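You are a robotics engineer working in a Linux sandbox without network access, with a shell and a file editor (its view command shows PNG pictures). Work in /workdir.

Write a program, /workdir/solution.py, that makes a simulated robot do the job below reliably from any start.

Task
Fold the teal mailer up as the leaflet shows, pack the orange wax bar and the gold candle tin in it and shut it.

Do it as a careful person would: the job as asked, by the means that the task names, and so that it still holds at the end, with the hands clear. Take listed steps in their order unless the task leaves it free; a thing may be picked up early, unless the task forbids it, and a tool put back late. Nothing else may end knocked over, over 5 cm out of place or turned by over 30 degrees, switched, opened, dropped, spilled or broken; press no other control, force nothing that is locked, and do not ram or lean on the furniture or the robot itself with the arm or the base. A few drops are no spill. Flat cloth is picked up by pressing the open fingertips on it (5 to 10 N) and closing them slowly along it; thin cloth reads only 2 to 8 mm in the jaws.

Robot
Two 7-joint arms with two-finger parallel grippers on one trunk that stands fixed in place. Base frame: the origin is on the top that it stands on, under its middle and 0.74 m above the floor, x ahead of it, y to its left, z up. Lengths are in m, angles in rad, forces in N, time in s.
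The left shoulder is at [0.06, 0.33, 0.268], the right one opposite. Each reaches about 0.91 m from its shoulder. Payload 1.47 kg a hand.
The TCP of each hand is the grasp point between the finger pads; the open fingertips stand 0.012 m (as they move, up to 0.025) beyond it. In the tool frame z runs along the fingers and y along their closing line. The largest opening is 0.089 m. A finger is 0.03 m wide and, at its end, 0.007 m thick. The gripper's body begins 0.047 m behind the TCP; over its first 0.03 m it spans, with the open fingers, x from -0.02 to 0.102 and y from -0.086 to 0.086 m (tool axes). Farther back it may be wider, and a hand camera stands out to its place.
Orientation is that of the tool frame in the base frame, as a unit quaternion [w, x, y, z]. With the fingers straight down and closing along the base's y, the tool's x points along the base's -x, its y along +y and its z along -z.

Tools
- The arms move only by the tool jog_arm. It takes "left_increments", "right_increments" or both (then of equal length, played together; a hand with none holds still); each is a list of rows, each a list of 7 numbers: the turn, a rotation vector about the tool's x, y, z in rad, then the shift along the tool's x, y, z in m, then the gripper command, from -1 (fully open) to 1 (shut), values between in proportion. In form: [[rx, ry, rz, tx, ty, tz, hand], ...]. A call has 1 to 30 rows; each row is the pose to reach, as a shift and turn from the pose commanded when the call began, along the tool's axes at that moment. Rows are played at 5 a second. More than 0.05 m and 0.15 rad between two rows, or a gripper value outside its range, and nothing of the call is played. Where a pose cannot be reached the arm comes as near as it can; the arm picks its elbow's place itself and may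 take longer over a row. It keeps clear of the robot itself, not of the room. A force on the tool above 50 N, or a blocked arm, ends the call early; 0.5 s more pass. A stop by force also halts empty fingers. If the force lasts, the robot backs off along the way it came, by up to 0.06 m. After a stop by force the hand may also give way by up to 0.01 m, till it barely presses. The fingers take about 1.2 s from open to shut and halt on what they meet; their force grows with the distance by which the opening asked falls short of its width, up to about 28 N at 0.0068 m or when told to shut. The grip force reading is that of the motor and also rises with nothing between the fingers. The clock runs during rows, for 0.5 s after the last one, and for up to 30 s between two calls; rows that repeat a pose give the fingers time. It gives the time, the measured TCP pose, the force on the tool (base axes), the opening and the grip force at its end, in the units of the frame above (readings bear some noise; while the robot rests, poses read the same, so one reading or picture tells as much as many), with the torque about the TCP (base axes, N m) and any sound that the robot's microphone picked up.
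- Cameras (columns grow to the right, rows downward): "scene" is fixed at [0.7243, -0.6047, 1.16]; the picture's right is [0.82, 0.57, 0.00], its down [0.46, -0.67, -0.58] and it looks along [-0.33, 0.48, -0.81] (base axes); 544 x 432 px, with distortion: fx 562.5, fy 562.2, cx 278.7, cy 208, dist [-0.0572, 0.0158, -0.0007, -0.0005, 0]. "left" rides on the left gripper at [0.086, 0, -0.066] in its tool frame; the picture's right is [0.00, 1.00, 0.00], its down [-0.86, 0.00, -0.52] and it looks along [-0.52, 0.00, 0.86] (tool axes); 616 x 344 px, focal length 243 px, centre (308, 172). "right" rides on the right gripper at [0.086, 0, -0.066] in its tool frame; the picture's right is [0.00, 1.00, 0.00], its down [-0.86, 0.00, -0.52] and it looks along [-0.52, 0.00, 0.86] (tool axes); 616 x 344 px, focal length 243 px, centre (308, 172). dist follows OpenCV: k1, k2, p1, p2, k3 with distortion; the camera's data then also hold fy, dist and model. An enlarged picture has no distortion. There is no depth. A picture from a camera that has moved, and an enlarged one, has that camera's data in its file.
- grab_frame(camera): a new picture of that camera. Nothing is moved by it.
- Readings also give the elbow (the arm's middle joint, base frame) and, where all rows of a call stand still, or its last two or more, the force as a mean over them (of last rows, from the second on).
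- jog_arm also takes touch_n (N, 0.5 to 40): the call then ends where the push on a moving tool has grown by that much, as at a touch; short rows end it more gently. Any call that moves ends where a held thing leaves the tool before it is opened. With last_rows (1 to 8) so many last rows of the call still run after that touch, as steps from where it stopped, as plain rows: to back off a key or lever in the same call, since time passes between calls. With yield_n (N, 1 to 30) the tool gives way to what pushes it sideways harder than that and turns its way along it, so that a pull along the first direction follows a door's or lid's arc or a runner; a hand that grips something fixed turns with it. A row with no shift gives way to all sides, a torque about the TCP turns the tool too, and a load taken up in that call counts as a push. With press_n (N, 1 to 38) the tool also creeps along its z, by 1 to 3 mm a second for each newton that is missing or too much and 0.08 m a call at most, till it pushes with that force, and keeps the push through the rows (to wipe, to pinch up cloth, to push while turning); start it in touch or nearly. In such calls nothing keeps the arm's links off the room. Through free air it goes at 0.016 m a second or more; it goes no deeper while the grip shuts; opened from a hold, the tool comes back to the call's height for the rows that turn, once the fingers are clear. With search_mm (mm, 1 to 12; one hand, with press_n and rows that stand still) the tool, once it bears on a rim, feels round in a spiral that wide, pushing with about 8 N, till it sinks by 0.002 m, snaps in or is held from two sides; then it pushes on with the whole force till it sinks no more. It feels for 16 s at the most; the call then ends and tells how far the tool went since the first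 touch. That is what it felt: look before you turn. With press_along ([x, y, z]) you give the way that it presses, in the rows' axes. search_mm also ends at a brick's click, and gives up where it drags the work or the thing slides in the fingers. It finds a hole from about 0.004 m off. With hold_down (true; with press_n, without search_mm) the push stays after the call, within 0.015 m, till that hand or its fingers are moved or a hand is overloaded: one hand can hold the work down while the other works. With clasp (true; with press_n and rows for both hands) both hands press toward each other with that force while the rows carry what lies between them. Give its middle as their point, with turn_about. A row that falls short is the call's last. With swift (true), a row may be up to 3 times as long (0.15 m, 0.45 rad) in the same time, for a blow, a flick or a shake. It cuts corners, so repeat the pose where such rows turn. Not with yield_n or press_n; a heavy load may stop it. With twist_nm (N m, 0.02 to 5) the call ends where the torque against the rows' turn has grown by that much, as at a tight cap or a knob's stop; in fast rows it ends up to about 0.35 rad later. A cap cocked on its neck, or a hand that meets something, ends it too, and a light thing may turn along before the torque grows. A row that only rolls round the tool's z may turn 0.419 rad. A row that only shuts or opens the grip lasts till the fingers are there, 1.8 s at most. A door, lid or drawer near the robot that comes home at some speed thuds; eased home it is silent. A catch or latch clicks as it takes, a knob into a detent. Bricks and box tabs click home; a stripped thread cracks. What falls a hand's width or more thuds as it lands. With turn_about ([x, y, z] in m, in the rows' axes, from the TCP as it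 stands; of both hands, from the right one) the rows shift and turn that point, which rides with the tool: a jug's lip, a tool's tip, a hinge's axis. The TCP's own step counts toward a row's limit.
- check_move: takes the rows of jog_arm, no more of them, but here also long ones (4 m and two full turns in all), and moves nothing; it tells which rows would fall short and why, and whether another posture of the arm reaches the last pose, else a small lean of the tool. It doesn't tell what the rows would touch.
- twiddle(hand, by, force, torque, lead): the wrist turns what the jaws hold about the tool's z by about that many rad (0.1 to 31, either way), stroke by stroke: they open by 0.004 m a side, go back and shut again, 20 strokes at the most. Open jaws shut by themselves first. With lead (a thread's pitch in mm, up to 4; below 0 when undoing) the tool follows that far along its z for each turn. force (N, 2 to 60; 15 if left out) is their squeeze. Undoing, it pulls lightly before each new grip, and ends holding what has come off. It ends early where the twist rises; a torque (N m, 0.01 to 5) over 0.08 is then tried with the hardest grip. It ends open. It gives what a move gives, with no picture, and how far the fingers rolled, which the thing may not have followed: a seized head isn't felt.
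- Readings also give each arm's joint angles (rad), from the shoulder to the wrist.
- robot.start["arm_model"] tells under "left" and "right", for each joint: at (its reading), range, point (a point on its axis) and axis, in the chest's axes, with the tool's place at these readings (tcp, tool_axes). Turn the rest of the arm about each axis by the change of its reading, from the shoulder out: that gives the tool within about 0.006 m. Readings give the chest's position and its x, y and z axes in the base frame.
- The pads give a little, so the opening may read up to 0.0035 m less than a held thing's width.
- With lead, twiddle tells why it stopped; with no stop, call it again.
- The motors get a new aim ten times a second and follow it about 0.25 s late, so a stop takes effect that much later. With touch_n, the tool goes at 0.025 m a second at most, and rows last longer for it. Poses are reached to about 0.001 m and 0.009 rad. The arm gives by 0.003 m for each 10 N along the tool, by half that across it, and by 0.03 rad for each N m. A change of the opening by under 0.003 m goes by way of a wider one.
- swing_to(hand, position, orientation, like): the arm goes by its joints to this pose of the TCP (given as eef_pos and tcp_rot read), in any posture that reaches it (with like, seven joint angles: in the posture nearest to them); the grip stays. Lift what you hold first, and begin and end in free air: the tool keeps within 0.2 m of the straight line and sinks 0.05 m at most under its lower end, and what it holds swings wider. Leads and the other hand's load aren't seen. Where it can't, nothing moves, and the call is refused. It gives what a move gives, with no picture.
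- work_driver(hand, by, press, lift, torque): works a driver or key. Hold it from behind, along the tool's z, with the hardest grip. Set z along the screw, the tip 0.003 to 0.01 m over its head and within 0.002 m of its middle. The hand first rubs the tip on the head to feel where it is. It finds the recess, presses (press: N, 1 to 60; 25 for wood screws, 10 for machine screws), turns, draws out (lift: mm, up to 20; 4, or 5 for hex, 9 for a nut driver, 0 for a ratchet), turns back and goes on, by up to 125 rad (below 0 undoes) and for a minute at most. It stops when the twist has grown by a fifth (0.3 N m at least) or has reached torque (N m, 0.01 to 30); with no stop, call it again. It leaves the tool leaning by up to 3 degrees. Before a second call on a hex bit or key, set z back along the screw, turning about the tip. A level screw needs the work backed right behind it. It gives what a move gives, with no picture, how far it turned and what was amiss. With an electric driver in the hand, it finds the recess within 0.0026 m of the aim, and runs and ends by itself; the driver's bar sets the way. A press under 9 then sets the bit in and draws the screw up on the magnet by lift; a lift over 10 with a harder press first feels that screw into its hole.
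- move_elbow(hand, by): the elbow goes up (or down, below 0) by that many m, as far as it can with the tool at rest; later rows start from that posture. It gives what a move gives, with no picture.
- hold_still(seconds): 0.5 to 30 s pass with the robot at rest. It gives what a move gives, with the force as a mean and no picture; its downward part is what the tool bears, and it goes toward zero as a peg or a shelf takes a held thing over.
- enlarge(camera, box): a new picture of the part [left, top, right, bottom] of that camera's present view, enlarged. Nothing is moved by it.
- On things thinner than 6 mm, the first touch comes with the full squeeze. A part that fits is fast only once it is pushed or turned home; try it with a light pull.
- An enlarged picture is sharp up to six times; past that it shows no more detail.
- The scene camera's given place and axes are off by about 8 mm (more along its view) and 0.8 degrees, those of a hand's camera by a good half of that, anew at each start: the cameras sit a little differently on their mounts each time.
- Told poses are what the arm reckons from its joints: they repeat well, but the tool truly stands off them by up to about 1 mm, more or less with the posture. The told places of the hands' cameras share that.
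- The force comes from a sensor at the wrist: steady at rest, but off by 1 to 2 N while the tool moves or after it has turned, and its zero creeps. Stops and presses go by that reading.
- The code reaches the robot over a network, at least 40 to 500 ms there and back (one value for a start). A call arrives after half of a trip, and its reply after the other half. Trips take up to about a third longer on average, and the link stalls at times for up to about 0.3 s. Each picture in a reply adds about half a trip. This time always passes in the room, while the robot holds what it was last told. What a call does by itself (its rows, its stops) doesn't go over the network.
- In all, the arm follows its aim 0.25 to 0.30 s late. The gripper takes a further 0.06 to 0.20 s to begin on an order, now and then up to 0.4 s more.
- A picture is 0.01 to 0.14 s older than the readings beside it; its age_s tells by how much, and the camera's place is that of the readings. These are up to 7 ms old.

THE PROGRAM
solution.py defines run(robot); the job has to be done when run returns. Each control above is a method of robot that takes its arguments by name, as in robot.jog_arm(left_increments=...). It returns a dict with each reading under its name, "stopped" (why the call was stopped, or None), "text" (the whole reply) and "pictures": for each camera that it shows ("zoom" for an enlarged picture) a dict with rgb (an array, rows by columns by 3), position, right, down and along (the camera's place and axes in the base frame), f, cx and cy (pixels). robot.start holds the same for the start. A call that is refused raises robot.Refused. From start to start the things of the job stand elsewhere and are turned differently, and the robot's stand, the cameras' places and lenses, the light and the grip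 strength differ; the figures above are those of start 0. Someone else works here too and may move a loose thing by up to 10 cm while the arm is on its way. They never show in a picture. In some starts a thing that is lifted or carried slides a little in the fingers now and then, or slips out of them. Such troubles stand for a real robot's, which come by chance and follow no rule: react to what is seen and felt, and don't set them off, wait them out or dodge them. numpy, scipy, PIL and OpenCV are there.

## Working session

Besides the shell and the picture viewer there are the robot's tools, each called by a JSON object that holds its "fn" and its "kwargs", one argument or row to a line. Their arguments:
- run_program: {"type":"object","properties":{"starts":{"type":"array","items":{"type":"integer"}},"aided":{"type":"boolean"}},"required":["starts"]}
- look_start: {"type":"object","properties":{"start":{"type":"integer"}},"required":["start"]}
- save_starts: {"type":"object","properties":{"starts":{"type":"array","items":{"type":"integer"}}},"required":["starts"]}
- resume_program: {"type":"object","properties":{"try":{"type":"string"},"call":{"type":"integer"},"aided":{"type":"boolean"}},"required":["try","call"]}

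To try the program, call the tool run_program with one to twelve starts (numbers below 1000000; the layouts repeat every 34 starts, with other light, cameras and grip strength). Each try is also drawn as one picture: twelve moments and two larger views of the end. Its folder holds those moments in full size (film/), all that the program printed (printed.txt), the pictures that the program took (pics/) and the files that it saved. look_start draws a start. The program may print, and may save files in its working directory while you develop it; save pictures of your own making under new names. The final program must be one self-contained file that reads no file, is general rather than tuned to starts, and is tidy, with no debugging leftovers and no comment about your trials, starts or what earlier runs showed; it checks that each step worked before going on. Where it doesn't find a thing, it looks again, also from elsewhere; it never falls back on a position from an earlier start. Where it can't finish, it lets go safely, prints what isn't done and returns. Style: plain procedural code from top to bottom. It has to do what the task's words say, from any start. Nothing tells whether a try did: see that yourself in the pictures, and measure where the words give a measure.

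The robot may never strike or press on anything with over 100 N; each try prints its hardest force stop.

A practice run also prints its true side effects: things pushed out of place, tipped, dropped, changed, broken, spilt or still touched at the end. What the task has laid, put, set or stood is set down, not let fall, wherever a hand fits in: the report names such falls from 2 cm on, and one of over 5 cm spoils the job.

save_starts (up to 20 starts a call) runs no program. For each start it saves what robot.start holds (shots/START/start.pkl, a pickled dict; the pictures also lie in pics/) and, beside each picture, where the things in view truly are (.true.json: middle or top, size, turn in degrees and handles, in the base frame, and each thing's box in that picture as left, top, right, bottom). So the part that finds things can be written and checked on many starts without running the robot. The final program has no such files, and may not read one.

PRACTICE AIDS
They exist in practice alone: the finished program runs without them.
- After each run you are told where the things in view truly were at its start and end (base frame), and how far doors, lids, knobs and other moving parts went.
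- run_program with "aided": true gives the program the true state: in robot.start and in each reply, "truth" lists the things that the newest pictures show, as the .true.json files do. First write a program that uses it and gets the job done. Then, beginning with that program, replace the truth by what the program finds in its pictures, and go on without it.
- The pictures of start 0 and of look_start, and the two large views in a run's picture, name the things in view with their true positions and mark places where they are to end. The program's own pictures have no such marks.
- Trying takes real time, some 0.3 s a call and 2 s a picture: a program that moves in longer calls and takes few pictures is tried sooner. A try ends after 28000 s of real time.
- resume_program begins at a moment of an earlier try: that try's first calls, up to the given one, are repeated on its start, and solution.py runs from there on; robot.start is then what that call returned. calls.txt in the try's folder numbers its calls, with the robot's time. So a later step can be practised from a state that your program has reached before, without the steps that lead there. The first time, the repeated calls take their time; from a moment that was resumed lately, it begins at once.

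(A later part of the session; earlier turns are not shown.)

{"fn": "run_program", "kwargs": {
  "starts": [15,23,7,0,2,4,8,9],
  "aided": true
}}

```text
start 15: the program ran to its end; ended at 518 s after 306 calls; force stops 0; side effects: none; picture: runs/060_start15/film.png
truly, at the start (base frame, m): teal mailer middle [0.287, -0.12, 0.002], turned 108.0 degrees; orange wax bar middle [0.076, 0.148, 0.009], turned -159.0 degrees; teal mailer inside top [0.283, -0.121, 0.003], turned 108.0 degrees; gold candle tin middle [0.297, 0.297, 0.01], turned 71.0 degrees; teal mailer left front ear middle [0.406, -0.208, 0.002], turned to -0.0 degrees (shut 90.0, open 0.0); teal mailer front wall middle [0.371, -0.093, 0.002], turned to 0.0 degrees (shut 90.0, open 0.0); teal mailer left outer wall middle [0.327, -0.244, 0.002], turned to 0.0 degrees (shut 90.0, open 0.0); teal mailer left wall top middle [0.337, -0.277, 0.002], turned to 0.0 degrees (shut 90.0, open 0.0); teal mailer right front ear middle [0.333, 0.02, 0.002], turned to -0.0 degrees (shut 90.0, open 0.0); teal mailer left inner wall middle [0.348, -0.31, 0.002], turned to 0.0 degrees (shut 90.0, open 0.0); teal mailer left back ear middle [0.241, -0.261, 0.002], turned to 0.0 degrees (shut 90.0, open 0.0); teal mailer back wall middle [0.203, -0.147, 0.002], turned to -0.0 degrees (shut 90.0, open 0.0); teal mailer right outer wall middle [0.248, 0.004, 0.002], turned to -0.0 degrees (shut 90.0, open 0.0); teal mailer right inner wall middle [0.227, 0.07, 0.002], turned to 0.0 degrees (shut 90.0, open 0.0); teal mailer right wall top middle [0.237, 0.037, 0.002], turned to 0.0 degrees (shut 90.0, open 0.0); teal mailer right back ear middle [0.168, -0.032, 0.002], turned to 0.0 degrees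 (shut 90.0, open 0.0)
truly, at the end (base frame, m): teal mailer right wall top middle [0.36, 0.059, 0.065], turned to 81.1 degrees (shut 90.0, open 0.0); teal mailer left wall top middle [0.353, -0.131, 0.065], turned to 83.2 degrees (shut 90.0, open 0.0); teal mailer right outer wall middle [0.36, 0.062, 0.033], turned to 89.6 degrees (shut 90.0, open 0.0); teal mailer right lid wing middle [0.359, 0.051, 0.039], turned to 89.2 degrees (shut 90.0, open 0.0); teal mailer right inner wall middle [0.36, 0.055, 0.035], turned to 98.2 degrees (shut 90.0, open 0.0); teal mailer left outer wall middle [0.353, -0.135, 0.033], turned to 89.6 degrees (shut 90.0, open 0.0); teal mailer left lid wing middle [0.353, -0.123, 0.039], turned to 89.1 degrees (shut 90.0, open 0.0); teal mailer left inner wall middle [0.353, -0.127, 0.034], turned to 96.1 degrees (shut 90.0, open 0.0); teal mailer lid middle [0.357, -0.036, 0.062], turned to 91.2 degrees (shut 90.0, open 0.0); teal mailer front wall middle [0.414, -0.038, 0.033], turned to 89.1 degrees (shut 90.0, open 0.0); teal mailer tuck flap middle [0.411, -0.038, 0.032], turned to 88.4 degrees (shut 90.0, open 0.0); teal mailer back wall middle [0.301, -0.034, 0.033], turned to 91.2 degrees (shut 90.0, open 0.0); thumb nut middle [0.293, -0.515, 0.008], turned -90.0 degrees; vent pipe middle [0.208, -0.522, 0.039], turned -90.0 degrees; pipe rack middle [0.208, -0.55, 0.01], turned 90.0 degrees
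truly, parts that move: teal mailer left front ear turns from 90 (shut) to 0 (open) degrees: -0 at the start, -12.2 to 148.5 on the way, 89.5 at the end; teal mailer front wall turns from 90 (shut) to 0 (open) degrees: 0 at the start, 0 to 140.8 on the way, 89.1 at the end; teal mailer left outer wall turns from 90 (shut) to 0 (open) degrees: 0 at the start, -0.6 to 90.3 on the way, 89.6 at the end; teal mailer left wall top turns from 90 (shut) to 0 (open) degrees: 0 at the start, 0 to 97.6 on the way, 83.2 at the end; teal mailer right front ear turns from 90 (shut) to 0 (open) degrees: -0 at the start, -12.2 to 152.7 on the way, 89.5 at the end; teal mailer left inner wall turns from 90 (shut) to 0 (open) degrees: 0 at the start, 0 to 109.7 on the way, 96.1 at the end; teal mailer left back ear turns from 90 (shut) to 0 (open) degrees: 0 at the start, -30.4 to 138.2 on the way, 89.5 at the end; teal mailer back wall turns from 90 (shut) to 0 (open) degrees: -0 at the start, -1.2 to 148.8 on the way, 91.2 at the end

start 23: the program ran to its end; ended at 632 s after 380 calls; force stops 0; side effects: gold candle tin was let fall 4 cm into its place; picture: runs/060_start23/film.png
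truly, at the start (base frame, m): teal mailer middle [0.233, -0.142, 0.002], turned 118.0 degrees; orange wax bar middle [0.233, 0.194, 0.009], turned -3.0 degrees; teal mailer inside top [0.23, -0.144, 0.003], turned 118.0 degrees; gold candle tin middle [0.283, 0.277, 0.01], turned 53.0 degrees; teal mailer left front ear middle [0.366, -0.208, 0.002], turned to -0.0 degrees (shut 90.0, open 0.0); teal mailer front wall middle [0.311, -0.101, 0.002], turned to 0.0 degrees (shut 90.0, open 0.0); teal mailer left outer wall middle [0.294, -0.257, 0.002], turned to 0.0 degrees (shut 90.0, open 0.0); teal mailer left wall top middle [0.31, -0.288, 0.002], turned to 0.0 degrees (shut 90.0, open 0.0); teal mailer left inner wall middle [0.326, -0.319, 0.002], turned to 0.0 degrees (shut 90.0, open 0.0); teal mailer right front ear middle [0.254, 0.004, 0.002], turned to -0.0 degrees (shut 90.0, open 0.0); teal mailer left back ear middle [0.212, -0.289, 0.002], turned to 0.0 degrees (shut 90.0, open 0.0); teal mailer back wall middle [0.155, -0.183, 0.002], turned to -0.0 degrees (shut 90.0, open 0.0); teal mailer right outer wall middle [0.173, -0.027, 0.002], turned to -0.0 degrees (shut 90.0, open 0.0); teal mailer right wall top middle [0.156, 0.004, 0.002], turned to 0.0 degrees (shut 90.0, open 0.0); teal mailer right inner wall middle [0.14, 0.034, 0.002], turned to 0.0 degrees (shut 90.0, open 0.0); teal mailer right back ear middle [0.101, -0.076, 0.002], turned to 0.0 degrees (shut 90.0, open 0.0)
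truly, at the end (base frame, m): teal mailer middle [0.362, -0.038, 0.002], turned 92.0 degrees; orange wax bar middle [0.353, -0.076, 0.012], turned 2.0 degrees; teal mailer inside top [0.358, -0.038, 0.003], turned 92.0 degrees; gold candle tin middle [0.372, 0.001, 0.013], turned -24.0 degrees; teal mailer left lid wing middle [0.368, -0.125, 0.078], turned to 91.3 degrees (shut 90.0, open 0.0); teal mailer right lid wing middle [0.363, 0.049, 0.078], turned to 88.2 degrees (shut 90.0, open 0.0); teal mailer left wall top middle [0.365, -0.134, 0.065], turned to 82.8 degrees (shut 90.0, open 0.0); teal mailer right wall top middle [0.359, 0.057, 0.065], turned to 87.1 degrees (shut 90.0, open 0.0); teal mailer left outer wall middle [0.365, -0.137, 0.033], turned to 89.6 degrees (shut 90.0, open 0.0); teal mailer left inner wall middle [0.365, -0.13, 0.034], turned to 96.5 degrees (shut 90.0, open 0.0); teal mailer tuck flap middle [0.423, -0.037, 0.127], turned to 39.0 degrees (shut 90.0, open 0.0); teal mailer right outer wall middle [0.359, 0.06, 0.033], turned to 89.6 degrees (shut 90.0, open 0.0); teal mailer right inner wall middle [0.359, 0.053, 0.034], turned to 92.3 degrees (shut 90.0, open 0.0); teal mailer lid middle [0.351, -0.039, 0.097], turned to 52.8 degrees (shut 90.0, open 0.0); teal mailer front wall middle [0.418, -0.037, 0.033], turned to 89.9 degrees (shut 90.0, open 0.0); teal mailer back wall middle [0.306, -0.04, 0.033], turned to 91.2 degrees (shut 90.0, open 0.0)
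truly, parts that move: teal mailer left front ear turns from 90 (shut) to 0 (open) degrees: -0 at the start, -11.1 to 152.2 on the way, 89.5 at the end; teal mailer front wall turns from 90 (shut) to 0 (open) degrees: 0 at the start, 0 to 140.3 on the way, 89.9 at the end; teal mailer left outer wall turns from 90 (shut) to 0 (open) degrees: 0 at the start, -0.8 to 90.1 on the way, 89.6 at the end; teal mailer left wall top turns from 90 (shut) to 0 (open) degrees: 0 at the start, 0 to 91.2 on the way, 82.8 at the end; teal mailer left inner wall turns from 90 (shut) to 0 (open) degrees: 0 at the start, 0 to 109 on the way, 96.5 at the end; teal mailer right front ear turns from 90 (shut) to 0 (open) degrees: -0 at the start, -11.1 to 150 on the way, 89.5 at the end; teal mailer left back ear turns from 90 (shut) to 0 (open) degrees: 0 at the start, -27.3 to 142.3 on the way, 89.5 at the end; teal mailer back wall turns from 90 (shut) to 0 (open) degrees: -0 at the start, -1.4 to 147.5 on the way, 91.2 at the end

start 7: the program ran to its end; ended at 556 s after 321 calls; force stops 0; side effects: none; picture: runs/060_start7/film.png
truly, at the start (base frame, m): teal mailer middle [0.202, -0.067, 0.002], turned 68.0 degrees; orange wax bar middle [0.062, 0.224, 0.009], turned -45.0 degrees; teal mailer inside top [0.199, -0.066, 0.003], turned 68.0 degrees; gold candle tin middle [0.222, 0.341, 0.01], turned 115.0 degrees; teal mailer right front ear middle [0.327, 0.012, 0.002], turned to -0.0 degrees (shut 90.0, open 0.0); teal mailer front wall middle [0.284, -0.1, 0.002], turned to 0.0 degrees (shut 90.0, open 0.0); teal mailer right outer wall middle [0.251, 0.053, 0.002], turned to -0.0 degrees (shut 90.0, open 0.0); teal mailer right wall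 top middle [0.264, 0.086, 0.002], turned to 0.0 degrees (shut 90.0, open 0.0); teal mailer right inner wall middle [0.276, 0.118, 0.002], turned to 0.0 degrees (shut 90.0, open 0.0); teal mailer left front ear middle [0.238, -0.211, 0.002], turned to -0.0 degrees (shut 90.0, open 0.0); teal mailer right back ear middle [0.166, 0.076, 0.002], turned to 0.0 degrees (shut 90.0, open 0.0); teal mailer back wall middle [0.12, -0.034, 0.002], turned to -0.0 degrees (shut 90.0, open 0.0); teal mailer left outer wall middle [0.154, -0.188, 0.002], turned to 0.0 degrees (shut 90.0, open 0.0)
truly, at the end (base frame, m): teal mailer right wall top middle [0.302, 0.054, 0.065], turned to 81.5 degrees (shut 90.0, open 0.0); teal mailer left wall top middle [0.292, -0.136, 0.065], turned to 81.7 degrees (shut 90.0, open 0.0); teal mailer right outer wall middle [0.302, 0.057, 0.033], turned to 89.6 degrees (shut 90.0, open 0.0); teal mailer right lid wing middle [0.301, 0.045, 0.039], turned to 91.2 degrees (shut 90.0, open 0.0); teal mailer right inner wall middle [0.302, 0.05, 0.035], turned to 97.7 degrees (shut 90.0, open 0.0); teal mailer left outer wall middle [0.292, -0.139, 0.033], turned to 89.6 degrees (shut 90.0, open 0.0); teal mailer left lid wing middle [0.291, -0.127, 0.039], turned to 90.9 degrees (shut 90.0, open 0.0); teal mailer left inner wall middle [0.292, -0.132, 0.035], turned to 97.5 degrees (shut 90.0, open 0.0); teal mailer lid middle [0.297, -0.041, 0.062], turned to 91.2 degrees (shut 90.0, open 0.0); teal mailer front wall middle [0.354, -0.044, 0.033], turned to 89.1 degrees (shut 90.0, open 0.0); teal mailer back wall middle [0.241, -0.038, 0.033], turned to 91.2 degrees (shut 90.0, open 0.0); thumb nut middle [0.243, -0.465, 0.008], turned -90.0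 degrees; vent pipe middle [0.158, -0.472, 0.039], turned -90.0 degrees; pipe rack middle [0.158, -0.5, 0.01], turned 90.0 degrees; vent pipe middle [0.158, -0.528, 0.039], turned -90.0 degrees
truly, parts that move: teal mailer right front ear turns from 90 (shut) to 0 (open) degrees: -0 at the start, -8 to 147.7 on the way, 89.5 at the end; teal mailer front wall turns from 90 (shut) to 0 (open) degrees: 0 at the start, 0 to 138.8 on the way, 89.1 at the end; teal mailer right outer wall turns from 90 (shut) to 0 (open) degrees: -0 at the start, -0 to 90.4 on the way, 89.6 at the end; teal mailer right wall top turns from 90 (shut) to 0 (open) degrees: 0 at the start, 0 to 88.7 on the way, 81.5 at the end; teal mailer right inner wall turns from 90 (shut) to 0 (open) degrees: 0 at the start, 0 to 109.8 on the way, 97.7 at the end; teal mailer left front ear turns from 90 (shut) to 0 (open) degrees: -0 at the start, -8 to 150.3 on the way, 89.5 at the end; teal mailer right back ear turns from 90 (shut) to 0 (open) degrees: 0 at the start, -33.2 to 137.9 on the way, 89.5 at the end; teal mailer back wall turns from 90 (shut) to 0 (open) degrees: -0 at the start, -1.1 to 149.5 on the way, 91.2 at the end

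start 0: the program ran to its end; ended at 603 s after 302 calls; force stops 0; side effects: none; picture: runs/060_start0/film.png
truly, at the start (base frame, m): teal mailer middle [0.24, -0.115, 0.002], turned 91.0 degrees; teal mailer inside top [0.236, -0.115, 0.003], turned 91.0 degrees; gold candle tin middle [0.314, 0.165, 0.01], turned 108.0 degrees; teal mailer left front ear middle [0.328, -0.233, 0.002], turned to -0.0 degrees (shut 90.0, open 0.0); teal mailer front wall middle [0.327, -0.113, 0.002], turned to 0.0 degrees (shut 90.0, open 0.0); teal mailer right front ear middle [0.324, 0.007, 0.002], turned to -0.0 degrees (shut 90.0, open 0.0); teal mailer left outer wall middle [0.242, -0.245, 0.002], turned to 0.0 degrees (shut 90.0, open 0.0); teal mailer left wall top middle [0.242, -0.279, 0.002], turned to 0.0 degrees (shut 90.0, open 0.0); teal mailer left inner wall middle [0.243, -0.314, 0.002], turned to 0.0 degrees (shut 90.0, open 0.0); teal mailer right outer wall middle [0.237, 0.015, 0.002], turned to -0.0 degrees (shut 90.0, open 0.0); teal mailer left back ear middle [0.155, -0.236, 0.002], turned to 0.0 degrees (shut 90.0, open 0.0); teal mailer back wall middle [0.151, -0.116, 0.002], turned to -0.0 degrees (shut 90.0, open 0.0)
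truly, at the end (base frame, m): teal mailer right wall top middle [0.35, 0.061, 0.065], turned to 82.1 degrees (shut 90.0, open 0.0); teal mailer left wall top middle [0.346, -0.13, 0.065], turned to 85.6 degrees (shut 90.0, open 0.0); teal mailer right outer wall middle [0.35, 0.064, 0.033], turned to 89.6 degrees (shut 90.0, open 0.0); teal mailer right lid wing middle [0.349, 0.053, 0.039], turned to 89.1 degrees (shut 90.0, open 0.0); teal mailer right inner wall middle [0.35, 0.057, 0.034], turned to 97.2 degrees (shut 90.0, open 0.0); teal mailer left outer wall middle [0.346, -0.133, 0.033], turned to 89.6 degrees (shut 90.0, open 0.0); teal mailer left lid wing middle [0.345, -0.122, 0.039], turned to 89.7 degrees (shut 90.0, open 0.0); teal mailer left inner wall middle [0.346, -0.126, 0.034], turned to 93.8 degrees (shut 90.0, open 0.0); teal mailer lid middle [0.348, -0.035, 0.062], turned to 91.2 degrees (shut 90.0, open 0.0); teal mailer front wall middle [0.405, -0.036, 0.033], turned to 89.1 degrees (shut 90.0, open 0.0); teal mailer back wall middle [0.292, -0.033, 0.033], turned to 91.2 degrees (shut 90.0, open 0.0); thumb nut middle [0.293, -0.515, 0.008], turned -90.0 degrees; vent pipe middle [0.208, -0.522, 0.039], turned -90.0 degrees; pipe rack middle [0.208, -0.55, 0.01], turned 90.0 degrees; vent pipe middle [0.208, -0.578, 0.039], turned -90.0 degrees
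truly, parts that move: teal mailer left front ear turns from 90 (shut) to 0 (open) degrees: -0 at the start, -10.4 to 148.5 on the way, 89.5 at the end; teal mailer front wall turns from 90 (shut) to 0 (open) degrees: 0 at the start, 0 to 139.9 on the way, 89.1 at the end; teal mailer right front ear turns from 90 (shut) to 0 (open) degrees: -0 at the start, -10.4 to 151.1 on the way, 89.5 at the end; teal mailer left outer wall turns from 90 (shut) to 0 (open) degrees: 0 at the start, -0.3 to 90.2 on the way, 89.6 at the end; teal mailer left wall top turns from 90 (shut) to 0 (open) degrees: 0 at the start, 0 to 98.3 on the way, 85.6 at the end; teal mailer left inner wall turns from 90 (shut) to 0 (open) degrees: 0 at the start, 0 to 109.3 on the way, 93.8 at the end; teal mailer right outer wall turns from 90 (shut) to 0 (open) degrees: -0 at the start, -0.1 to 90.4 on the way, 89.6 at the end; teal mailer left back ear turns from 90 (shut) to 0 (open) degrees: 0 at the start, -28.4 to 138.1 on the way, 89.5 at the end

start 2: the program ran to its end; ended at 561 s after 323 calls; force stops 0; side effects: none; picture: runs/060_start2/film.png
truly, at the start (base frame, m): teal mailer middle [0.217, -0.103, 0.002], turned 83.0 degrees; orange wax bar middle [0.299, 0.221, 0.009], turned -103.0 degrees; teal mailer inside top [0.213, -0.102, 0.003], turned 83.0 degrees; teal mailer front wall middle [0.305, -0.113, 0.002], turned to 0.0 degrees (shut 90.0, open 0.0); teal mailer right front ear middle [0.318, 0.006, 0.002], turned to -0.0 degrees (shut 90.0, open 0.0); teal mailer left front ear middle [0.289, -0.232, 0.002], turned to -0.0 degrees (shut 90.0, open 0.0); teal mailer right outer wall middle [0.233, 0.026, 0.002], turned to -0.0 degrees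 (shut 90.0, open 0.0); teal mailer right wall top middle [0.237, 0.061, 0.002], turned to 0.0 degrees (shut 90.0, open 0.0); teal mailer right inner wall middle [0.242, 0.095, 0.002], turned to 0.0 degrees (shut 90.0, open 0.0); teal mailer left outer wall middle [0.202, -0.232, 0.002], turned to 0.0 degrees (shut 90.0, open 0.0); teal mailer back wall middle [0.13, -0.092, 0.002], turned to -0.0 degrees (shut 90.0, open 0.0); teal mailer right back ear middle [0.146, 0.027, 0.002], turned to 0.0 degrees (shut 90.0, open 0.0); teal mailer left wall top middle [0.198, -0.266, 0.002], turned to 0.0 degrees (shut 90.0, open 0.0); teal mailer left inner wall middle [0.193, -0.3, 0.002], turned to 0.0 degrees (shut 90.0, open 0.0); teal mailer left back ear middle [0.117, -0.211, 0.002], turned to 0.0 degrees (shut 90.0, open 0.0); teal mailer lid middle [0.044, -0.082, 0.002], turned to -0.0 degrees (shut 90.0, open 0.0)
truly, at the end (base frame, m): teal mailer right wall top middle [0.358, 0.059, 0.065], turned to 81.9 degrees (shut 90.0, open 0.0); teal mailer left wall top middle [0.347, -0.131, 0.065], turned to 84.8 degrees (shut 90.0, open 0.0); teal mailer right outer wall middle [0.358, 0.062, 0.033], turned to 89.6 degrees (shut 90.0, open 0.0); teal mailer right lid wing middle [0.357, 0.051, 0.039], turned to 90.2 degrees (shut 90.0, open 0.0); teal mailer right inner wall middle [0.358, 0.055, 0.035], turned to 97.4 degrees (shut 90.0, open 0.0); teal mailer left outer wall middle [0.347, -0.134, 0.033], turned to 89.6 degrees (shut 90.0, open 0.0); teal mailer left lid wing middle [0.347, -0.123, 0.039], turned to 89.7 degrees (shut 90.0, open 0.0); teal mailer left inner wall middle [0.348, -0.127, 0.034], turned to 94.5 degrees (shut 90.0, open 0.0); teal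 mailer lid middle [0.353, -0.036, 0.062], turned to 91.2 degrees (shut 90.0, open 0.0); teal mailer front wall middle [0.41, -0.039, 0.033], turned to 89.1 degrees (shut 90.0, open 0.0); teal mailer tuck flap middle [0.407, -0.039, 0.032], turned to 88.4 degrees (shut 90.0, open 0.0); teal mailer back wall middle [0.297, -0.033, 0.033], turned to 91.2 degrees (shut 90.0, open 0.0); thumb nut middle [0.293, -0.515, 0.008], turned -90.0 degrees; vent pipe middle [0.208, -0.522, 0.039], turned -90.0 degrees; pipe rack middle [0.208, -0.55, 0.01], turned 90.0 degrees
truly, parts that move: teal mailer front wall turns from 90 (shut) to 0 (open) degrees: 0 at the start, 0 to 142.2 on the way, 89.1 at the end; teal mailer right front ear turns from 90 (shut) to 0 (open) degrees: -0 at the start, -15.9 to 151.4 on the way, 89.5 at the end; teal mailer left front ear turns from 90 (shut) to 0 (open) degrees: -0 at the start, -15.9 to 148.2 on the way, 89.5 at the end; teal mailer right outer wall turns from 90 (shut) to 0 (open) degrees: -0 at the start, -0.1 to 90.4 on the way, 89.6 at the end; teal mailer right wall top turns from 90 (shut) to 0 (open) degrees: 0 at the start, 0 to 97 on the way, 81.9 at the end; teal mailer right inner wall turns from 90 (shut) to 0 (open) degrees: 0 at the start, 0 to 109 on the way, 97.4 at the end; teal mailer left outer wall turns from 90 (shut) to 0 (open) degrees: 0 at the start, -0.3 to 90.3 on the way, 89.6 at the end; teal mailer back wall turns from 90 (shut) to 0 (open) degrees: -0 at the start, -1.2 to 148.6 on the way, 91.2 at the end

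start 4: the program ran to its end; ended at 565 s after 307 calls; force stops 0; side effects: none; picture: runs/060_start4/film.png
truly, at the start (base frame, m): teal mailer middle [0.262, -0.079, 0.002], turned 94.0 degrees; orange wax bar middle [0.176, 0.265, 0.009], turned -58.0 degrees; teal mailer inside top [0.258, -0.079, 0.003], turned 94.0 degrees; gold candle tin middle [0.28, 0.234, 0.01], turned 70.0 degrees; teal mailer front wall middle [0.35, -0.073, 0.002], turned to 0.0 degrees (shut 90.0, open 0.0); teal mailer left front ear middle [0.356, -0.193, 0.002], turned to -0.0 degrees (shut 90.0, open 0.0); teal mailer right front ear middle [0.341, 0.046, 0.002], turned to -0.0 degrees (shut 90.0, open 0.0); teal mailer left outer wall middle [0.27, -0.209, 0.002], turned to 0.0 degrees (shut 90.0, open 0.0); teal mailer left wall top middle [0.272, -0.244, 0.002], turned to 0.0 degrees (shut 90.0, open 0.0); teal mailer right outer wall middle [0.254, 0.051, 0.002], turned to -0.0 degrees (shut 90.0, open 0.0); teal mailer right inner wall middle [0.249, 0.12, 0.002], turned to 0.0 degrees (shut 90.0, open 0.0); teal mailer back wall middle [0.174, -0.085, 0.002], turned to -0.0 degrees (shut 90.0, open 0.0); teal mailer left inner wall middle [0.275, -0.278, 0.002], turned to 0.0 degrees (shut 90.0, open 0.0); teal mailer right wall top middle [0.251, 0.085, 0.002], turned to 0.0 degrees (shut 90.0, open 0.0); teal mailer left back ear middle [0.183, -0.204, 0.002], turned to 0.0 degrees (shut 90.0, open 0.0); teal mailer right back ear middle [0.168, 0.035, 0.002], turned to 0.0 degrees (shut 90.0, open 0.0)
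truly, at the end (base frame, m): teal mailer right wall top middle [0.344, 0.061, 0.065], turned to 80.6 degrees (shut 90.0, open 0.0); teal mailer left wall top middle [0.342, -0.13, 0.065], turned to 83.2 degrees (shut 90.0, open 0.0); teal mailer right outer wall middle [0.345, 0.064, 0.033], turned to 89.6 degrees (shut 90.0, open 0.0); teal mailer right lid wing middle [0.344, 0.053, 0.039], turned to 89.4 degrees (shut 90.0, open 0.0); teal mailer left outer wall middle [0.342, -0.133, 0.033], turned to 89.6 degrees (shut 90.0, open 0.0); teal mailer right inner wall middle [0.344, 0.057, 0.035], turned to 98.6 degrees (shut 90.0, open 0.0); teal mailer left lid wing middle [0.342, -0.122, 0.039], turned to 89.5 degrees (shut 90.0, open 0.0); teal mailer left inner wall middle [0.342, -0.126, 0.034], turned to 96.1 degrees (shut 90.0, open 0.0); teal mailer lid middle [0.343, -0.034, 0.062], turned to 91.2 degrees (shut 90.0, open 0.0); teal mailer front wall middle [0.4, -0.035, 0.033], turned to 89.1 degrees (shut 90.0, open 0.0); teal mailer back wall middle [0.288, -0.034, 0.033], turned to 91.2 degrees (shut 90.0, open 0.0); thumb nut middle [0.293, -0.515, 0.008], turned -90.0 degrees; vent pipe middle [0.208, -0.522, 0.039], turned -90.0 degrees; pipe rack middle [0.208, -0.55, 0.01], turned 90.0 degrees; vent pipe middle [0.208, -0.578, 0.039], turned -90.0 degrees
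truly, parts that move: teal mailer front wall turns from 90 (shut) to 0 (open) degrees: 0 at the start, 0 to 142.6 on the way, 89.1 at the end; teal mailer left front ear turns from 90 (shut) to 0 (open) degrees: -0 at the start, -16.8 to 148 on the way, 89.5 at the end; teal mailer right front ear turns from 90 (shut) to 0 (open) degrees: -0 at the start, -16.8 to 149.4 on the way, 89.5 at the end; teal mailer left outer wall turns from 90 (shut) to 0 (open) degrees: 0 at the start, -0.9 to 90.4 on the way, 89.6 at the end; teal mailer left wall top turns from 90 (shut) to 0 (open) degrees: 0 at the start, 0 to 90.5 on the way, 83.2 at the end; teal mailer right outer wall turns from 90 (shut) to 0 (open) degrees: -0 at the start, -0 to 90.4 on the way, 89.6 at the end; teal mailer right inner wall turns from 90 (shut) to 0 (open) degrees: 0 at the start, 0 to 109.7 on the way, 98.6 at the end; teal mailer back wall turns from 90 (shut) to 0 (open) degrees: -0 at the start, -1.3 to 147.2 on the way, 91.2 at the end

start 8: the program ran to its end; ended at 579 s after 330 calls; force stops 0; side effects: none; picture: runs/060_start8/film.png
truly, at the start (base frame, m): teal mailer middle [0.225, -0.05, 0.002], turned 82.0 degrees; orange wax bar middle [0.365, 0.164, 0.009], turned -101.0 degrees; teal mailer inside top [0.221, -0.05, 0.003], turned 82.0 degrees; gold candle tin middle [0.23, 0.331, 0.01], turned -83.0 degrees; teal mailer front wall middle [0.311, -0.063, 0.002], turned to 0.0 degrees (shut 90.0, open 0.0); teal mailer right front ear middle [0.328, 0.056, 0.002], turned to -0.0 degrees (shut 90.0, open 0.0); teal mailer left front ear middle [0.293, -0.181, 0.002], turned to -0.0 degrees (shut 90.0, open 0.0); teal mailer right outer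 wall middle [0.243, 0.078, 0.002], turned to -0.0 degrees (shut 90.0, open 0.0); teal mailer right wall top middle [0.248, 0.113, 0.002], turned to 0.0 degrees (shut 90.0, open 0.0); teal mailer right inner wall middle [0.253, 0.147, 0.002], turned to 0.0 degrees (shut 90.0, open 0.0); teal mailer left outer wall middle [0.206, -0.179, 0.002], turned to 0.0 degrees (shut 90.0, open 0.0); teal mailer back wall middle [0.137, -0.038, 0.002], turned to -0.0 degrees (shut 90.0, open 0.0); teal mailer right back ear middle [0.156, 0.081, 0.002], turned to 0.0 degrees (shut 90.0, open 0.0); teal mailer left wall top middle [0.201, -0.213, 0.002], turned to 0.0 degrees (shut 90.0, open 0.0); teal mailer left inner wall middle [0.196, -0.247, 0.002], turned to 0.0 degrees (shut 90.0, open 0.0); teal mailer left back ear middle [0.122, -0.156, 0.002], turned to 0.0 degrees (shut 90.0, open 0.0)
truly, at the end (base frame, m): teal mailer left wall top middle [0.345, -0.13, 0.065], turned to 85.4 degrees (shut 90.0, open 0.0); teal mailer right wall top middle [0.342, 0.06, 0.065], turned to 81.5 degrees (shut 90.0, open 0.0); teal mailer left outer wall middle [0.345, -0.134, 0.033], turned to 89.6 degrees (shut 90.0, open 0.0); teal mailer right outer wall middle [0.342, 0.063, 0.033], turned to 89.6 degrees (shut 90.0, open 0.0); teal mailer left lid wing middle [0.344, -0.122, 0.039], turned to 90.5 degrees (shut 90.0, open 0.0); teal mailer left inner wall middle [0.345, -0.127, 0.034], turned to 93.9 degrees (shut 90.0, open 0.0); teal mailer right lid wing middle [0.341, 0.05, 0.039], turned to 94.5 degrees (shut 90.0, open 0.0); teal mailer right inner wall middle [0.342, 0.056, 0.035], turned to 97.7 degrees (shut 90.0, open 0.0); teal mailer lid middle [0.343, -0.035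, 0.062], turned to 91.2 degrees (shut 90.0, open 0.0); teal mailer front wall middle [0.4, -0.034, 0.033], turned to 89.1 degrees (shut 90.0, open 0.0); teal mailer back wall middle [0.287, -0.036, 0.033], turned to 91.2 degrees (shut 90.0, open 0.0); thumb nut middle [0.293, -0.515, 0.008], turned -90.0 degrees; vent pipe middle [0.208, -0.522, 0.039], turned -90.0 degrees; pipe rack middle [0.208, -0.55, 0.01], turned 90.0 degrees; vent pipe middle [0.208, -0.578, 0.039], turned -90.0 degrees
truly, parts that move: teal mailer front wall turns from 90 (shut) to 0 (open) degrees: 0 at the start, 0 to 142 on the way, 89.1 at the end; teal mailer right front ear turns from 90 (shut) to 0 (open) degrees: -0 at the start, -14.7 to 149.1 on the way, 89.5 at the end; teal mailer left front ear turns from 90 (shut) to 0 (open) degrees: -0 at the start, -14.7 to 148.4 on the way, 89.5 at the end; teal mailer right outer wall turns from 90 (shut) to 0 (open) degrees: -0 at the start, -0.1 to 90.4 on the way, 89.6 at the end; teal mailer right wall top turns from 90 (shut) to 0 (open) degrees: 0 at the start, 0 to 92 on the way, 81.5 at the end; teal mailer right inner wall turns from 90 (shut) to 0 (open) degrees: 0 at the start, 0 to 109.4 on the way, 97.7 at the end; teal mailer left outer wall turns from 90 (shut) to 0 (open) degrees: 0 at the start, -0.4 to 90.2 on the way, 89.6 at the end; teal mailer back wall turns from 90 (shut) to 0 (open) degrees: -0 at the start, -1.3 to 148.5 on the way, 91.2 at the end

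start 9: the program ran to its end; ended at 577 s after 330 calls; force stops 0; side effects: none; picture: runs/060_start9/film.png
truly, at the start (base frame, m): teal mailer middle [0.214, -0.101, 0.002], turned 92.0 degrees; orange wax bar middle [0.116, 0.17, 0.009], turned 42.0 degrees; teal mailer inside top [0.21, -0.101, 0.003], turned 92.0 degrees; gold candle tin middle [0.242, 0.221, 0.01], turned 159.0 degrees; teal mailer front wall middle [0.302, -0.097, 0.002], turned to 0.0 degrees (shut 90.0, open 0.0); teal mailer left front ear middle [0.306, -0.217, 0.002], turned to -0.0 degrees (shut 90.0, open 0.0); teal mailer right front ear middle [0.296, 0.023, 0.002], turned to -0.0 degrees (shut 90.0, open 0.0); teal mailer right inner wall middle [0.207, 0.098, 0.002], turned to 0.0 degrees (shut 90.0, open 0.0); teal mailer left outer wall middle [0.219, -0.23, 0.002], turned to 0.0 degrees (shut 90.0, open 0.0); teal mailer right wall top middle [0.208, 0.064, 0.002], turned to 0.0 degrees (shut 90.0, open 0.0); teal mailer right outer wall middle [0.209, 0.029, 0.002], turned to -0.0 degrees (shut 90.0, open 0.0); teal mailer left wall top middle [0.221, -0.265, 0.002], turned to 0.0 degrees (shut 90.0, open 0.0); teal mailer left inner wall middle [0.222, -0.3, 0.002], turned to 0.0 degrees (shut 90.0, open 0.0); teal mailer back wall middle [0.126, -0.104, 0.002], turned to -0.0 degrees (shut 90.0, open 0.0); teal mailer left back ear middle [0.132, -0.224, 0.002], turned to 0.0 degrees (shut 90.0, open 0.0); teal mailer right back ear middle [0.123, 0.016, 0.002], turned to 0.0 degrees (shut 90.0, open 0.0)
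truly, at the end (base frame, m): teal mailer right wall top middle [0.347, 0.057, 0.065], turned to 79.5 degrees (shut 90.0, open 0.0); teal mailer left wall top middle [0.342, -0.134, 0.065], turned to 81.0 degrees (shut 90.0, open 0.0); teal mailer right outer wall middle [0.347, 0.06, 0.033], turned to 89.7 degrees (shut 90.0, open 0.0); teal mailer right inner wall middle [0.347, 0.053, 0.035], turned to 99.8 degrees (shut 90.0, open 0.0); teal mailer left outer wall middle [0.342, -0.137, 0.033], turned to 89.6 degrees (shut 90.0, open 0.0); teal mailer left lid wing middle [0.341, -0.126, 0.039], turned to 89.1 degrees (shut 90.0, open 0.0); teal mailer left inner wall middle [0.342, -0.13, 0.035], turned to 98.3 degrees (shut 90.0, open 0.0); teal mailer lid middle [0.344, -0.039, 0.062], turned to 91.2 degrees (shut 90.0, open 0.0); teal mailer front wall middle [0.401, -0.04, 0.033], turned to 89.1 degrees (shut 90.0, open 0.0); teal mailer tuck flap middle [0.398, -0.04, 0.032], turned to 88.4 degrees (shut 90.0, open 0.0); teal mailer back wall middle [0.289, -0.037, 0.033], turned to 91.2 degrees (shut 90.0, open 0.0); thumb nut middle [0.293, -0.515, 0.008], turned -90.0 degrees; pipe rack middle [0.208, -0.55, 0.01], turned 90.0 degrees
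truly, parts that move: teal mailer front wall turns from 90 (shut) to 0 (open) degrees: 0 at the start, 0 to 140 on the way, 89.1 at the end; teal mailer left front ear turns from 90 (shut) to 0 (open) degrees: -0 at the start, -10.4 to 151.1 on the way, 89.5 at the end; teal mailer right front ear turns from 90 (shut) to 0 (open) degrees: -0 at the start, -10.4 to 149.7 on the way, 89.5 at the end; teal mailer right inner wall turns from 90 (shut) to 0 (open) degrees: 0 at the start, 0 to 110.2 on the way, 99.8 at the end; teal mailer left outer wall turns from 90 (shut) to 0 (open) degrees: 0 at the start, -0.7 to 90.4 on the way, 89.6 at the end; teal mailer right wall top turns from 90 (shut) to 0 (open) degrees: 0 at the start, 0 to 80.7 on the way, 79.5 at the end; teal mailer right outer wall turns from 90 (shut) to 0 (open) degrees: -0 at the start, -0.1 to 90.4 on the way, 89.7 at the end; teal mailer left wall top turns from 90 (shut) to 0 (open) degrees: 0 at the start, 0 to 89.8 on the way, 81 at the end
```

```bash
cd /workdir && tools/f l 3 | cut -c1-150; sed -n '/^== 5/,$p' runs/060_start23/say.txt | grep -v '|  $' | cut -c1-210
```

```text
14:08:46
#### 060_start0 == END call 302 F=89 B=86 fe-=90 fe+=90 be-=90 be+=90 o-=90 t-=86 i-=94 o+=90 t+=82 i+=97 lid=91 w-=90 w+=89 tk=88 M(348 -35 2 89 0) b
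#### 060_start15 == END call 306 F=89 B=86 fe-=90 fe+=90 be-=90 be+=90 o-=90 t-=83 i-=96 o+=90 t+=81 i+=98 lid=91 w-=89 w+=89 tk=88 M(357 -36 2 88 0) 
#### 060_start2 == END call 323 F=89 B=86 fe-=90 fe+=90 be-=90 be+=90 o-=90 t-=85 i-=94 o+=90 t+=82 i+=97 lid=91 w-=90 w+=90 tk=88 M(353 -36 2 87 0) b
#### 060_start23 == 7 shut_lid call 371 edge 403.0 F=90 B=84 fe-=90 fe+=90 be-=90 be+=90 o-=90 t-=83 i-=96 o+=90 t+=87 i+=92 lid=20 w-=91 w+=88 tk=48 
376 628s shut_lid hold_still  | tin(372 0 13 -23 180) 
377 631s shut_lid L R | tk=39 
FAILED RuntimeError('the lid stands open')
#### 060_start4 == END call 307 F=89 B=84 fe-=90 fe+=90 be-=90 be+=90 o-=90 t-=83 i-=96 o+=90 t+=81 i+=99 lid=91 w-=90 w+=89 tk=88 M(343 -34 2 89 0) b
#### 060_start7 == END call 321 F=89 B=84 fe-=90 fe+=90 be-=90 be+=90 o-=90 t-=82 i-=98 o+=90 t+=82 i+=98 lid=91 w-=91 w+=91 tk=88 M(297 -41 2 87 0) b
#### 060_start8 == END call 330 F=89 B=85 fe-=90 fe+=90 be-=90 be+=90 o-=90 t-=85 i-=94 o+=90 t+=82 i+=98 lid=91 w-=90 w+=94 tk=88 M(343 -35 2 91 0) b
#### 060_start9 == END call 330 F=89 B=84 fe-=90 fe+=90 be-=90 be+=90 o-=90 t-=81 i-=98 o+=90 t+=80 i+=100 lid=91 w-=89 w+=89 tk=88 M(344 -39 2 88 0) 
== 5 pack_goods call 257 edge 403.0 F=90 B=84 fe-=90 fe+=90 be-=90 be+=90 o-=90 t-=83 i-=97 o+=90 t+=81 i+=98 lid=6 M(370 -138 2 90 0) bar(233 194 9 -3 0) tin(283 277 10 53 0)
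258 396s slide_to L g2.8 R | M(335 -158 2 89 0) 
260   fit 0.78 (335.9 -155.3 90.2) d(-1 -0 0) err(-0.1 2.7 1.2) lid=3 back=86 o+=94
265   see wax bar  (232 194 -3) true(233 194 9 177)
265   see candle tin  (282 278 20) true(283 277 10 53)
   grasp right heading 27 lean 12
270 check_move every row is in reach
272   see wax bar  (233 196 -4) true(233 194 9 177)
275 420s pick_up R g42.0 | bar(231 195 9 27 0) 
276 422s pick_up R g42.0 | bar(231 195 38 27 0) 
277 424s put_in R g42.0 | bar(338 44 38 0 0) 
278   see wax bar (30,) (335 46 0) true(338 44 38 0)
280   fit 0.91 (336.6 -155.8 90.8) d(1 -0 1) err(0.6 2.2 1.8) lid=5 back=83 o-=86
281 432s put_in R g42.0 | bar(335 -191 85 2 7) 
282 434s put_in R g42.0 | bar(335 -191 34 2 7) 
283 435s feel_to R g42.0 | bar(335 -191 14 2 7) !!['STOP stopped in row 5 (right hand): the force on the tool changed by as muc']
284 437s put_in R | bar(335 -191 12 1 0) 
286   see wax bar (3,) (337 -188 1) true(335 -191 12 1)
286   see candle tin (3,) None true(283 277 10 53)
289   see candle tin  (283 278 40) true(283 277 10 53)
   grasp right heading 20 lean 20
294 check_move every row is in reach
295 459s pick_up R | lid=47 M(324 -157 36 88 33) bar(309 -190 40 0 33) !!['the right forearm leant on something, up to 23 N']
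296   see candle tin  (282 279 43) true(283 277 10 53)
297 482s pick_up R | lid=26 M(333 -155 2 86 0) bar(321 -187 12 -3 0) !!['the right forearm leant on something, up to 7 N']
299 486s pick_up R g54.0 | tin(283 279 10 52 0) 
300 487s pick_up R g54.0 | tin(283 279 40 52 0) 
301 490s put_in R g54.0 | tin(340 44 40 33 0) 
302   see candle tin (30,) (334 46 54) true(340 44 40 33)
304   fit 0.87 (333.8 -153.1 87.9) d(-3 3 -3) err(0.8 1.9 1.9) lid=7 back=87 o-=86
305 495s put_in R g54.0 | M(326 -227 2 89 0) bar(316 -260 12 -1 0) tin(337 -123 88 29 6) 
306 497s put_in R e(3 -5 10) g53.2 Fr(1 1 21) | t+=88 i+=92 tin(339 -123 76 24 4) 
307 498s feel_to R e(4 -4 25) g51.2 | M(327 -218 2 90 0) bar(317 -253 12 0 0) tin(340 -127 82 24 25) !!['STOP stopped in row 3 (right hand): the force on the tool changed by as muc']
308 499s put_in R | tin(339 -127 77 25 21) 
309 503s tidy_tray R | lid=15 tin(339 -176 15 -26 179) 
310   see wax bar (3,) None true(316 -253 12 0)
310   see candle tin (3,) (341 -173 21) true(339 -176 15 154)
311 507s set_right R | lid=20 tk=-0 M(323 -213 2 93 0) bar(315 -250 12 3 0) tin(334 -173 13 -23 180) 
312 508s feel_to R e(-0 -0 18) |  !!['STOP stopped in row 3 (right hand): the force on the tool changed by as muc']
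313 512s tidy_tray R | lid=16 
314   see wax bar (3,) None true(314 -249 12 3)
314   see candle tin (3,) (337 -169 20) true(334 -172 13 156)
315 516s set_right R | lid=20 M(323 -210 2 93 0) bar(315 -247 12 3 0) tin(334 -170 13 -23 180) 
316 518s feel_to R e(-0 0 17) |  !!['STOP stopped in row 3 (right hand): the force on the tool changed by as muc']
317 521s tidy_tray R | lid=16 
318   see wax bar (3,) None true(314 -246 12 3)
318   see candle tin (3,) (336 -166 26) true(334 -169 13 157)
319 526s pack_goods R | lid=20 
== 6 fold_wings_and_flap call 319 edge 403.0 F=90 B=85 fe-=90 fe+=90 be-=90 be+=90 o-=90 t-=83 i-=96 o+=90 t+=87 i+=92 lid=20 M(322 -209 2 93 0) bar(314 -246 12 3 0) tin(333 -169 13 -23 180)
324   fit 0.96 (322.3 -209.2 93.5) d(-12 -56 6) err(0.3 -0.2 0.5) lid=15 back=88
327   fit 0.95 (322.5 -206.1 94.3) d(0 3 1) err(0.5 2.9 1.3) lid=17 back=88 o+=96 t-=86
329 538s hold_front R g2.8 | bar(315 -247 12 5 0) tin(332 -170 13 -21 180) 
330 542s slide_to L R g2.8 | M(340 -39 2 90 0) bar(330 -75 12 1 0) tin(352 0 13 -26 180) 
333   fit 0.84 (341.2 -36.5 91.2) d(0 -2 1) err(1.2 2.5 1.2) lid=16 back=88 o+=94
338   fit 0.90 (339.9 -35.9 90.2) d(-1 1 -1) err(-0.1 3.1 0.2) lid=17 back=88
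340 552s hold_flap R g2.8 | lid=18 tk=-12 M(350 -39 2 90 0) bar(340 -76 12 0 0) tin(362 0 13 -25 180) 
342 557s fold_wing L e(2 -2 0) Fl(7 -3 -0) Fr(-4 3 5) | w+=150 bar(342 -77 12 1 1) 
344 566s fold_wing L | w+=88 M(352 -39 2 91 0) 
346   fit 0.90 (350.6 -38.8 90.5) d(11 -3 0) err(-1.4 0.2 -0.5) lid=12 back=89
   check w+ 89 (0 -7 -108)
347 568s fold_wings_a R | lid=20 tk=-2 
351   fit 0.96 (352.5 -36.9 90.6) d(2 2 0) err(0.5 2.1 -0.4) lid=20 back=85 o+=95
353 576s hold_flap L g2.8 | lid=18 tk=-11 M(360 -40 2 90 0) bar(351 -77 12 0 0) tin(372 0 13 -25 180) 
355 582s fold_wing Fl(4 4 5) R e(0 -2 1) | w-=156 tk=-10 M(364 -40 3 89 1) bar(353 -77 13 -1 1) tin(375 -1 15 -26 179) 
357 592s fold_wing R | w-=91 tin(375 0 13 -26 180) 
359   fit 0.91 (364.3 -36.5 90.3) d(12 0 -0) err(1.3 3.5 0.3) lid=17 back=85 o+=95 o-=86 w-=82
   check w- 89 (0 -9 -55)
362 597s press_down R e(2 -4 11) Fr(1 4 20) | lid=16 
364 602s fold_wings_a L g3.2 Fr(1 4 24) | lid=18 tk=87 
365 607s fold_wings_a hold_still  | M(364 -39 2 91 0) 
366 609s fold_wings_a L g2.8 Fr(2 2 22) | tk=49 bar(354 -76 12 1 0) 
367 610s fold_wings_a L Fr(2 2 22) | lid=20 
371   fit 0.82 (365.4 -36.0 91.9) d(1 0 2) err(1.4 3.0 0.9) lid=18 back=85 o+=95
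   check flap 57 (0 -71)
== 7 shut_lid call 371 edge 403.0 F=90 B=84 fe-=90 fe+=90 be-=90 be+=90 o-=90 t-=83 i-=96 o+=90 t+=87 i+=92 lid=20 w-=91 w+=88 tk=48 M(364 -39 2 91 0) bar(355 -76 12 1 0) tin(375 1 14 -25 180)
372 617s shut_lid L Fr(3 1 22) | lid=24 
373 621s shut_lid L Fr(1 1 22) | lid=89 M(361 -39 2 93 0) bar(353 -77 12 3 0) tin(370 0 13 -23 180) 
374 622s shut_lid L Fr(1 2 22) | lid=79 
375 624s shut_lid L e(-1 0 7) g47.6 Fl(5 5 14) Fr(1 1 22) | lid=87 tk=34 
376 628s shut_lid hold_still  | tin(372 0 13 -23 180) 
377 631s shut_lid L R | tk=39 
FAILED RuntimeError('the lid stands open')
```

```bash
cd /workdir; sed -n '/^== 1/,/^== 5/p' runs/060_start23/say.txt | grep -v '|  $' | grep -v 'fit 0.[789]' | cut -c1-170 | head -120
```

```text
== 1 raise_front_wall call 10 edge 403.0 M(233 -142 2 118 0) bar(233 194 9 -3 0) tin(283 277 10 53 0)
16 26s feel_to L e(39 74 3) | M(243 -144 2 118 0) !!['STOP stopped in row 6 (left hand): the force on the tool changed by as much']
23 33s feel_to L e(40 75 2) | M(250 -145 2 118 0) !!['STOP stopped in row 6 (left hand): the force on the tool changed by as much']
30 39s feel_to L e(38 71 2) | M(258 -146 2 118 0) !!['STOP stopped in row 7 (left hand): the force on the tool changed by as much']
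37 45s feel_to L e(43 82 2) | M(263 -147 2 117 0) !!['STOP stopped in row 5 (left hand): the force on the tool changed by as much']
44 51s feel_to L e(44 84 2) | M(267 -148 2 117 0) !!['STOP stopped in row 4 (left hand): the force on the tool changed by as much']
51 57s feel_to L e(45 88 1) | M(269 -149 2 117 0) !!['STOP stopped in row 3 (left hand): the force on the tool changed by as much']
58 64s feel_to L e(39 74 2) | M(277 -150 2 117 0) !!['STOP stopped in row 6 (left hand): the force on the tool changed by as much']
65 70s feel_to L e(39 74 2) | M(284 -151 2 117 0) !!['STOP stopped in row 6 (left hand): the force on the tool changed by as much']
72 77s feel_to L e(40 76 2) | M(290 -152 2 117 0) !!['STOP stopped in row 5 (left hand): the force on the tool changed by as much']
79 83s feel_to L e(35 66 2) | M(300 -154 2 117 0) !!['STOP stopped in row 7 (left hand): the force on the tool changed by as much']
86 93s feel_to L e(3 3 2) | M(338 -157 2 117 0) !!['STOP stopped in row 19 (left hand): the force on the tool changed by as muc']
93 100s feel_to L e(-9 3 3) | M(339 -140 2 118 0) !!['STOP stopped in row 8 (left hand): the force on the tool changed by as much']
103 115s raise_front_ Fl(3 -0 17) R e(-0 -2 1) | F=130 B=2 M(339 -143 4 117 2) 
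104 116s overfold Fl(3 -0 17) R e(-0 -5 3) Fr(-0 -8 3) | F=135 B=0 M(339 -144 2 117 0) 
105 117s overfold Fl(3 0 17) R e(-0 -8 8) Fr(-2 -9 15) | F=136 fe-=-3 fe+=-3 
106 118s overfold Fl(3 0 17) R e(-1 -10 13) Fr(-1 -9 28) | F=139 fe-=-7 fe+=-7 
107 125s overfold hold_still  | F=140 fe-=-11 fe+=-11 
108 127s raise_front_ Fl(3 0 17) R | F=83 fe-=-1 fe+=-1 
   check front 84 (0 -288 -838)
== 2 raise_back_wall call 112 edge 403.0 F=83 M(339 -143 2 117 0) bar(233 194 9 -3 0) tin(283 277 10 53 0)
117 136s hold_front R g2.8 | F=90 
118 139s slide_to L R g2.8 | M(362 -136 2 90 0) 
122 142s let_go R | F=83 
128 148s hold_front L g2.8 | F=89 M(364 -136 2 90 0) 
129 150s slide_to L g2.8 R | M(385 -135 2 90 0) 
134 163s raise_back_w L g2.8 | F=87 M(391 -134 11 90 36) 
136 165s raise_back_w L g2.8 | F=89 M(389 -134 10 90 31) 
137 167s raise_back_w L g2.8 R | M(350 -133 31 90 30) 
138 170s raise_back_w L | F=82 
140 174s raise_back_w L e(-2 0 5) Fl(2 4 12) | B=21 o+=2 lid=13 tk=4 M(346 -135 15 92 9) 
141 175s press_down L e(-3 -0 5) Fl(-0 2 11) | B=30 M(345 -135 9 91 4) 
142 176s press_down L e(-4 -2 8) Fl(-1 1 16) | B=34 M(345 -135 6 91 2) 
   check back 35 (0 -671 -1052)
145 180s raise_back_w Fl(0 3 24) R | B=93 o+=-0 lid=1 tk=1 M(345 -135 2 91 0) 
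146 182s raise_back_w Fl(0 3 23) R | B=134 
147 183s overfold Fl(0 3 23) R e(-0 3 1) Fr(-2 8 8) | B=139 be-=-4 be+=-5 
148 184s overfold Fl(1 1 23) R e(0 3 4) Fr(-4 10 16) | B=143 be-=-10 be+=-11 M(349 -134 2 92 0) 
149 185s overfold Fl(2 1 23) R e(0 3 4) Fr(-4 10 16) | B=145 be-=-16 be+=-16 
150 191s overfold hold_still  | B=148 be-=-27 be+=-27 w+=-3 
151 193s raise_back_w Fl(2 1 23) R | B=121 be-=-12 be+=-12 w+=-0 
153 198s raise_back_w L R | B=86 
   check back 85 (0 -545 -1154 -1362 -1284)
== 3 fold_all_ears call 162 edge 403.0 F=82 B=86 be-=-12 be+=-12 M(349 -134 2 93 0) bar(233 194 9 -3 0) tin(283 277 10 53 0)
167 218s hold_front L g2.8 | F=90 
168 220s slide_to L g2.8 q(0.7 0.3 0.3 2.5 0.8 -0.0 -0.9) R | B=83 M(368 -135 2 120 1) 
172 229s fold_ears R | B=82 be-=142 
174 237s fold_ears R | be-=82 
175 240s fold_ears R | B=80 
176 245s fold_ears R | fe-=152 
178 254s fold_ears R | fe-=89 
   check be- 83 (0 -47 -81)
   check fe- 87 (0 -127)
183 259s slide_to L g2.8 R | M(366 -137 2 93 0) 
184 260s let_go L | F=83 
190 270s hold_front R g2.8 | F=90 
191 272s slide_to L R g2.8 | B=78 M(366 -111 2 70 0) 
195 281s fold_ears L | B=75 be+=139 
197 289s fold_ears L | be+=80 
199 296s fold_ears L | fe+=150 
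201 304s fold_ears L | fe+=86 
   check be+ 83 (0 -85 -150)
   check fe+ 87 (0 -156)
206 308s slide_to L R g2.8 | M(365 -135 2 92 0) 
== 4 roll_both_side_walls call 206 edge 403.0 F=90 B=74 fe-=89 fe+=86 be-=81 be+=80 M(365 -135 2 92 0) bar(233 194 9 -3 0) tin(283 277 10 53 0)
207 309s slide_to L R g2.8 | M(368 -134 2 90 0) 
211 315s straighten_b L | F=92 B=92 lid=16 M(368 -134 5 89 3) 
213 320s straighten_b L | F=90 B=87 lid=4 M(368 -134 2 89 0) 
217 326s straighten_b L | F=92 B=92 lid=18 tk=4 M(369 -134 5 89 3) 
219 331s straighten_b L g76.4 | F=90 B=87 lid=7 M(368 -134 2 89 0) 
223 342s roll_side_wa L | B=83 fe+=90 be+=90 o+=90 t+=76 i+=13 
224 344s roll_side_wa L | t+=87 i+=62 
225 347s roll_side_wa L e(-5 1 2) Fl(-7 0 1) Fr(7 -0 0) | t+=70 i+=110 M(368 -130 2 89 0) 
226 348s roll_side_wa L e(-8 1 3) Fl(-13 -1 0) Fr(13 0 0) | M(368 -127 3 89 1) 
227 349s roll_side_wa L e(-11 1 3) Fl(-15 -1 -0) Fr(16 0 1) | M(368 -125 4 89 1) 
228 349s roll_side_wa L e(-13 1 4) Fl(-19 -2 -1) Fr(19 1 1) | M(368 -123 5 89 2) 
229 350s roll_side_wa L e(-14 1 5) Fl(-22 -2 -1) Fr(22 1 2) | o-=2 M(368 -121 6 89 2) 
230 352s roll_side_wa L | o-=1 t+=73 i+=106 M(368 -134 2 89 0) 
232 354s roll_side_wa L e(-1 -1 6) Fl(4 3 13) | t+=81 i+=98 !!['click, click']
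237 362s approach L | tk=1 
242 367s slide_to L g2.8 R | M(370 -137 2 90 0) 
246 378s roll_side_wa R | be-=89 o-=89 t-=82 i-=9 
247 380s roll_side_wa R | t-=91 i-=54 
248 382s roll_side_wa R e(4 -1 1) | t-=70 i-=106 M(369 -144 3 91 1) 
249 383s roll_side_wa Fl(-10 0 -1) R e(5 -1 2) Fr(11 -1 2) | i-=109 
250 384s roll_side_wa Fl(-13 0 -2) R e(7 -2 2) Fr(13 -1 1) | M(369 -148 4 91 1) 
251 385s roll_side_wa Fl(-16 0 -2) R e(8 -2 3) Fr(17 -1 2) | t-=72 M(370 -150 5 92 1) 
252 386s roll_side_wa Fl(-20 -0 -2) R e(10 -2 3) Fr(21 -1 2) | M(369 -153 5 92 1) 
253 387s roll_side_wa R | t-=74 i-=105 M(370 -138 2 90 0) 
255 390s roll_side_wa R e(1 -1 6) Fr(-1 4 14) | t-=83 i-=97 !!['click, click']
== 5 pack_goods call 257 edge 403.0 F=90 B=84 fe-=90 fe+=90 be-=90 be+=90 o-=90 t-=83 i-=97 o+=90 t+=81 i+=98 lid=6 M(370 -138 2 90 0) bar(233 194 9 -3 0) tin(283 277 10 
```

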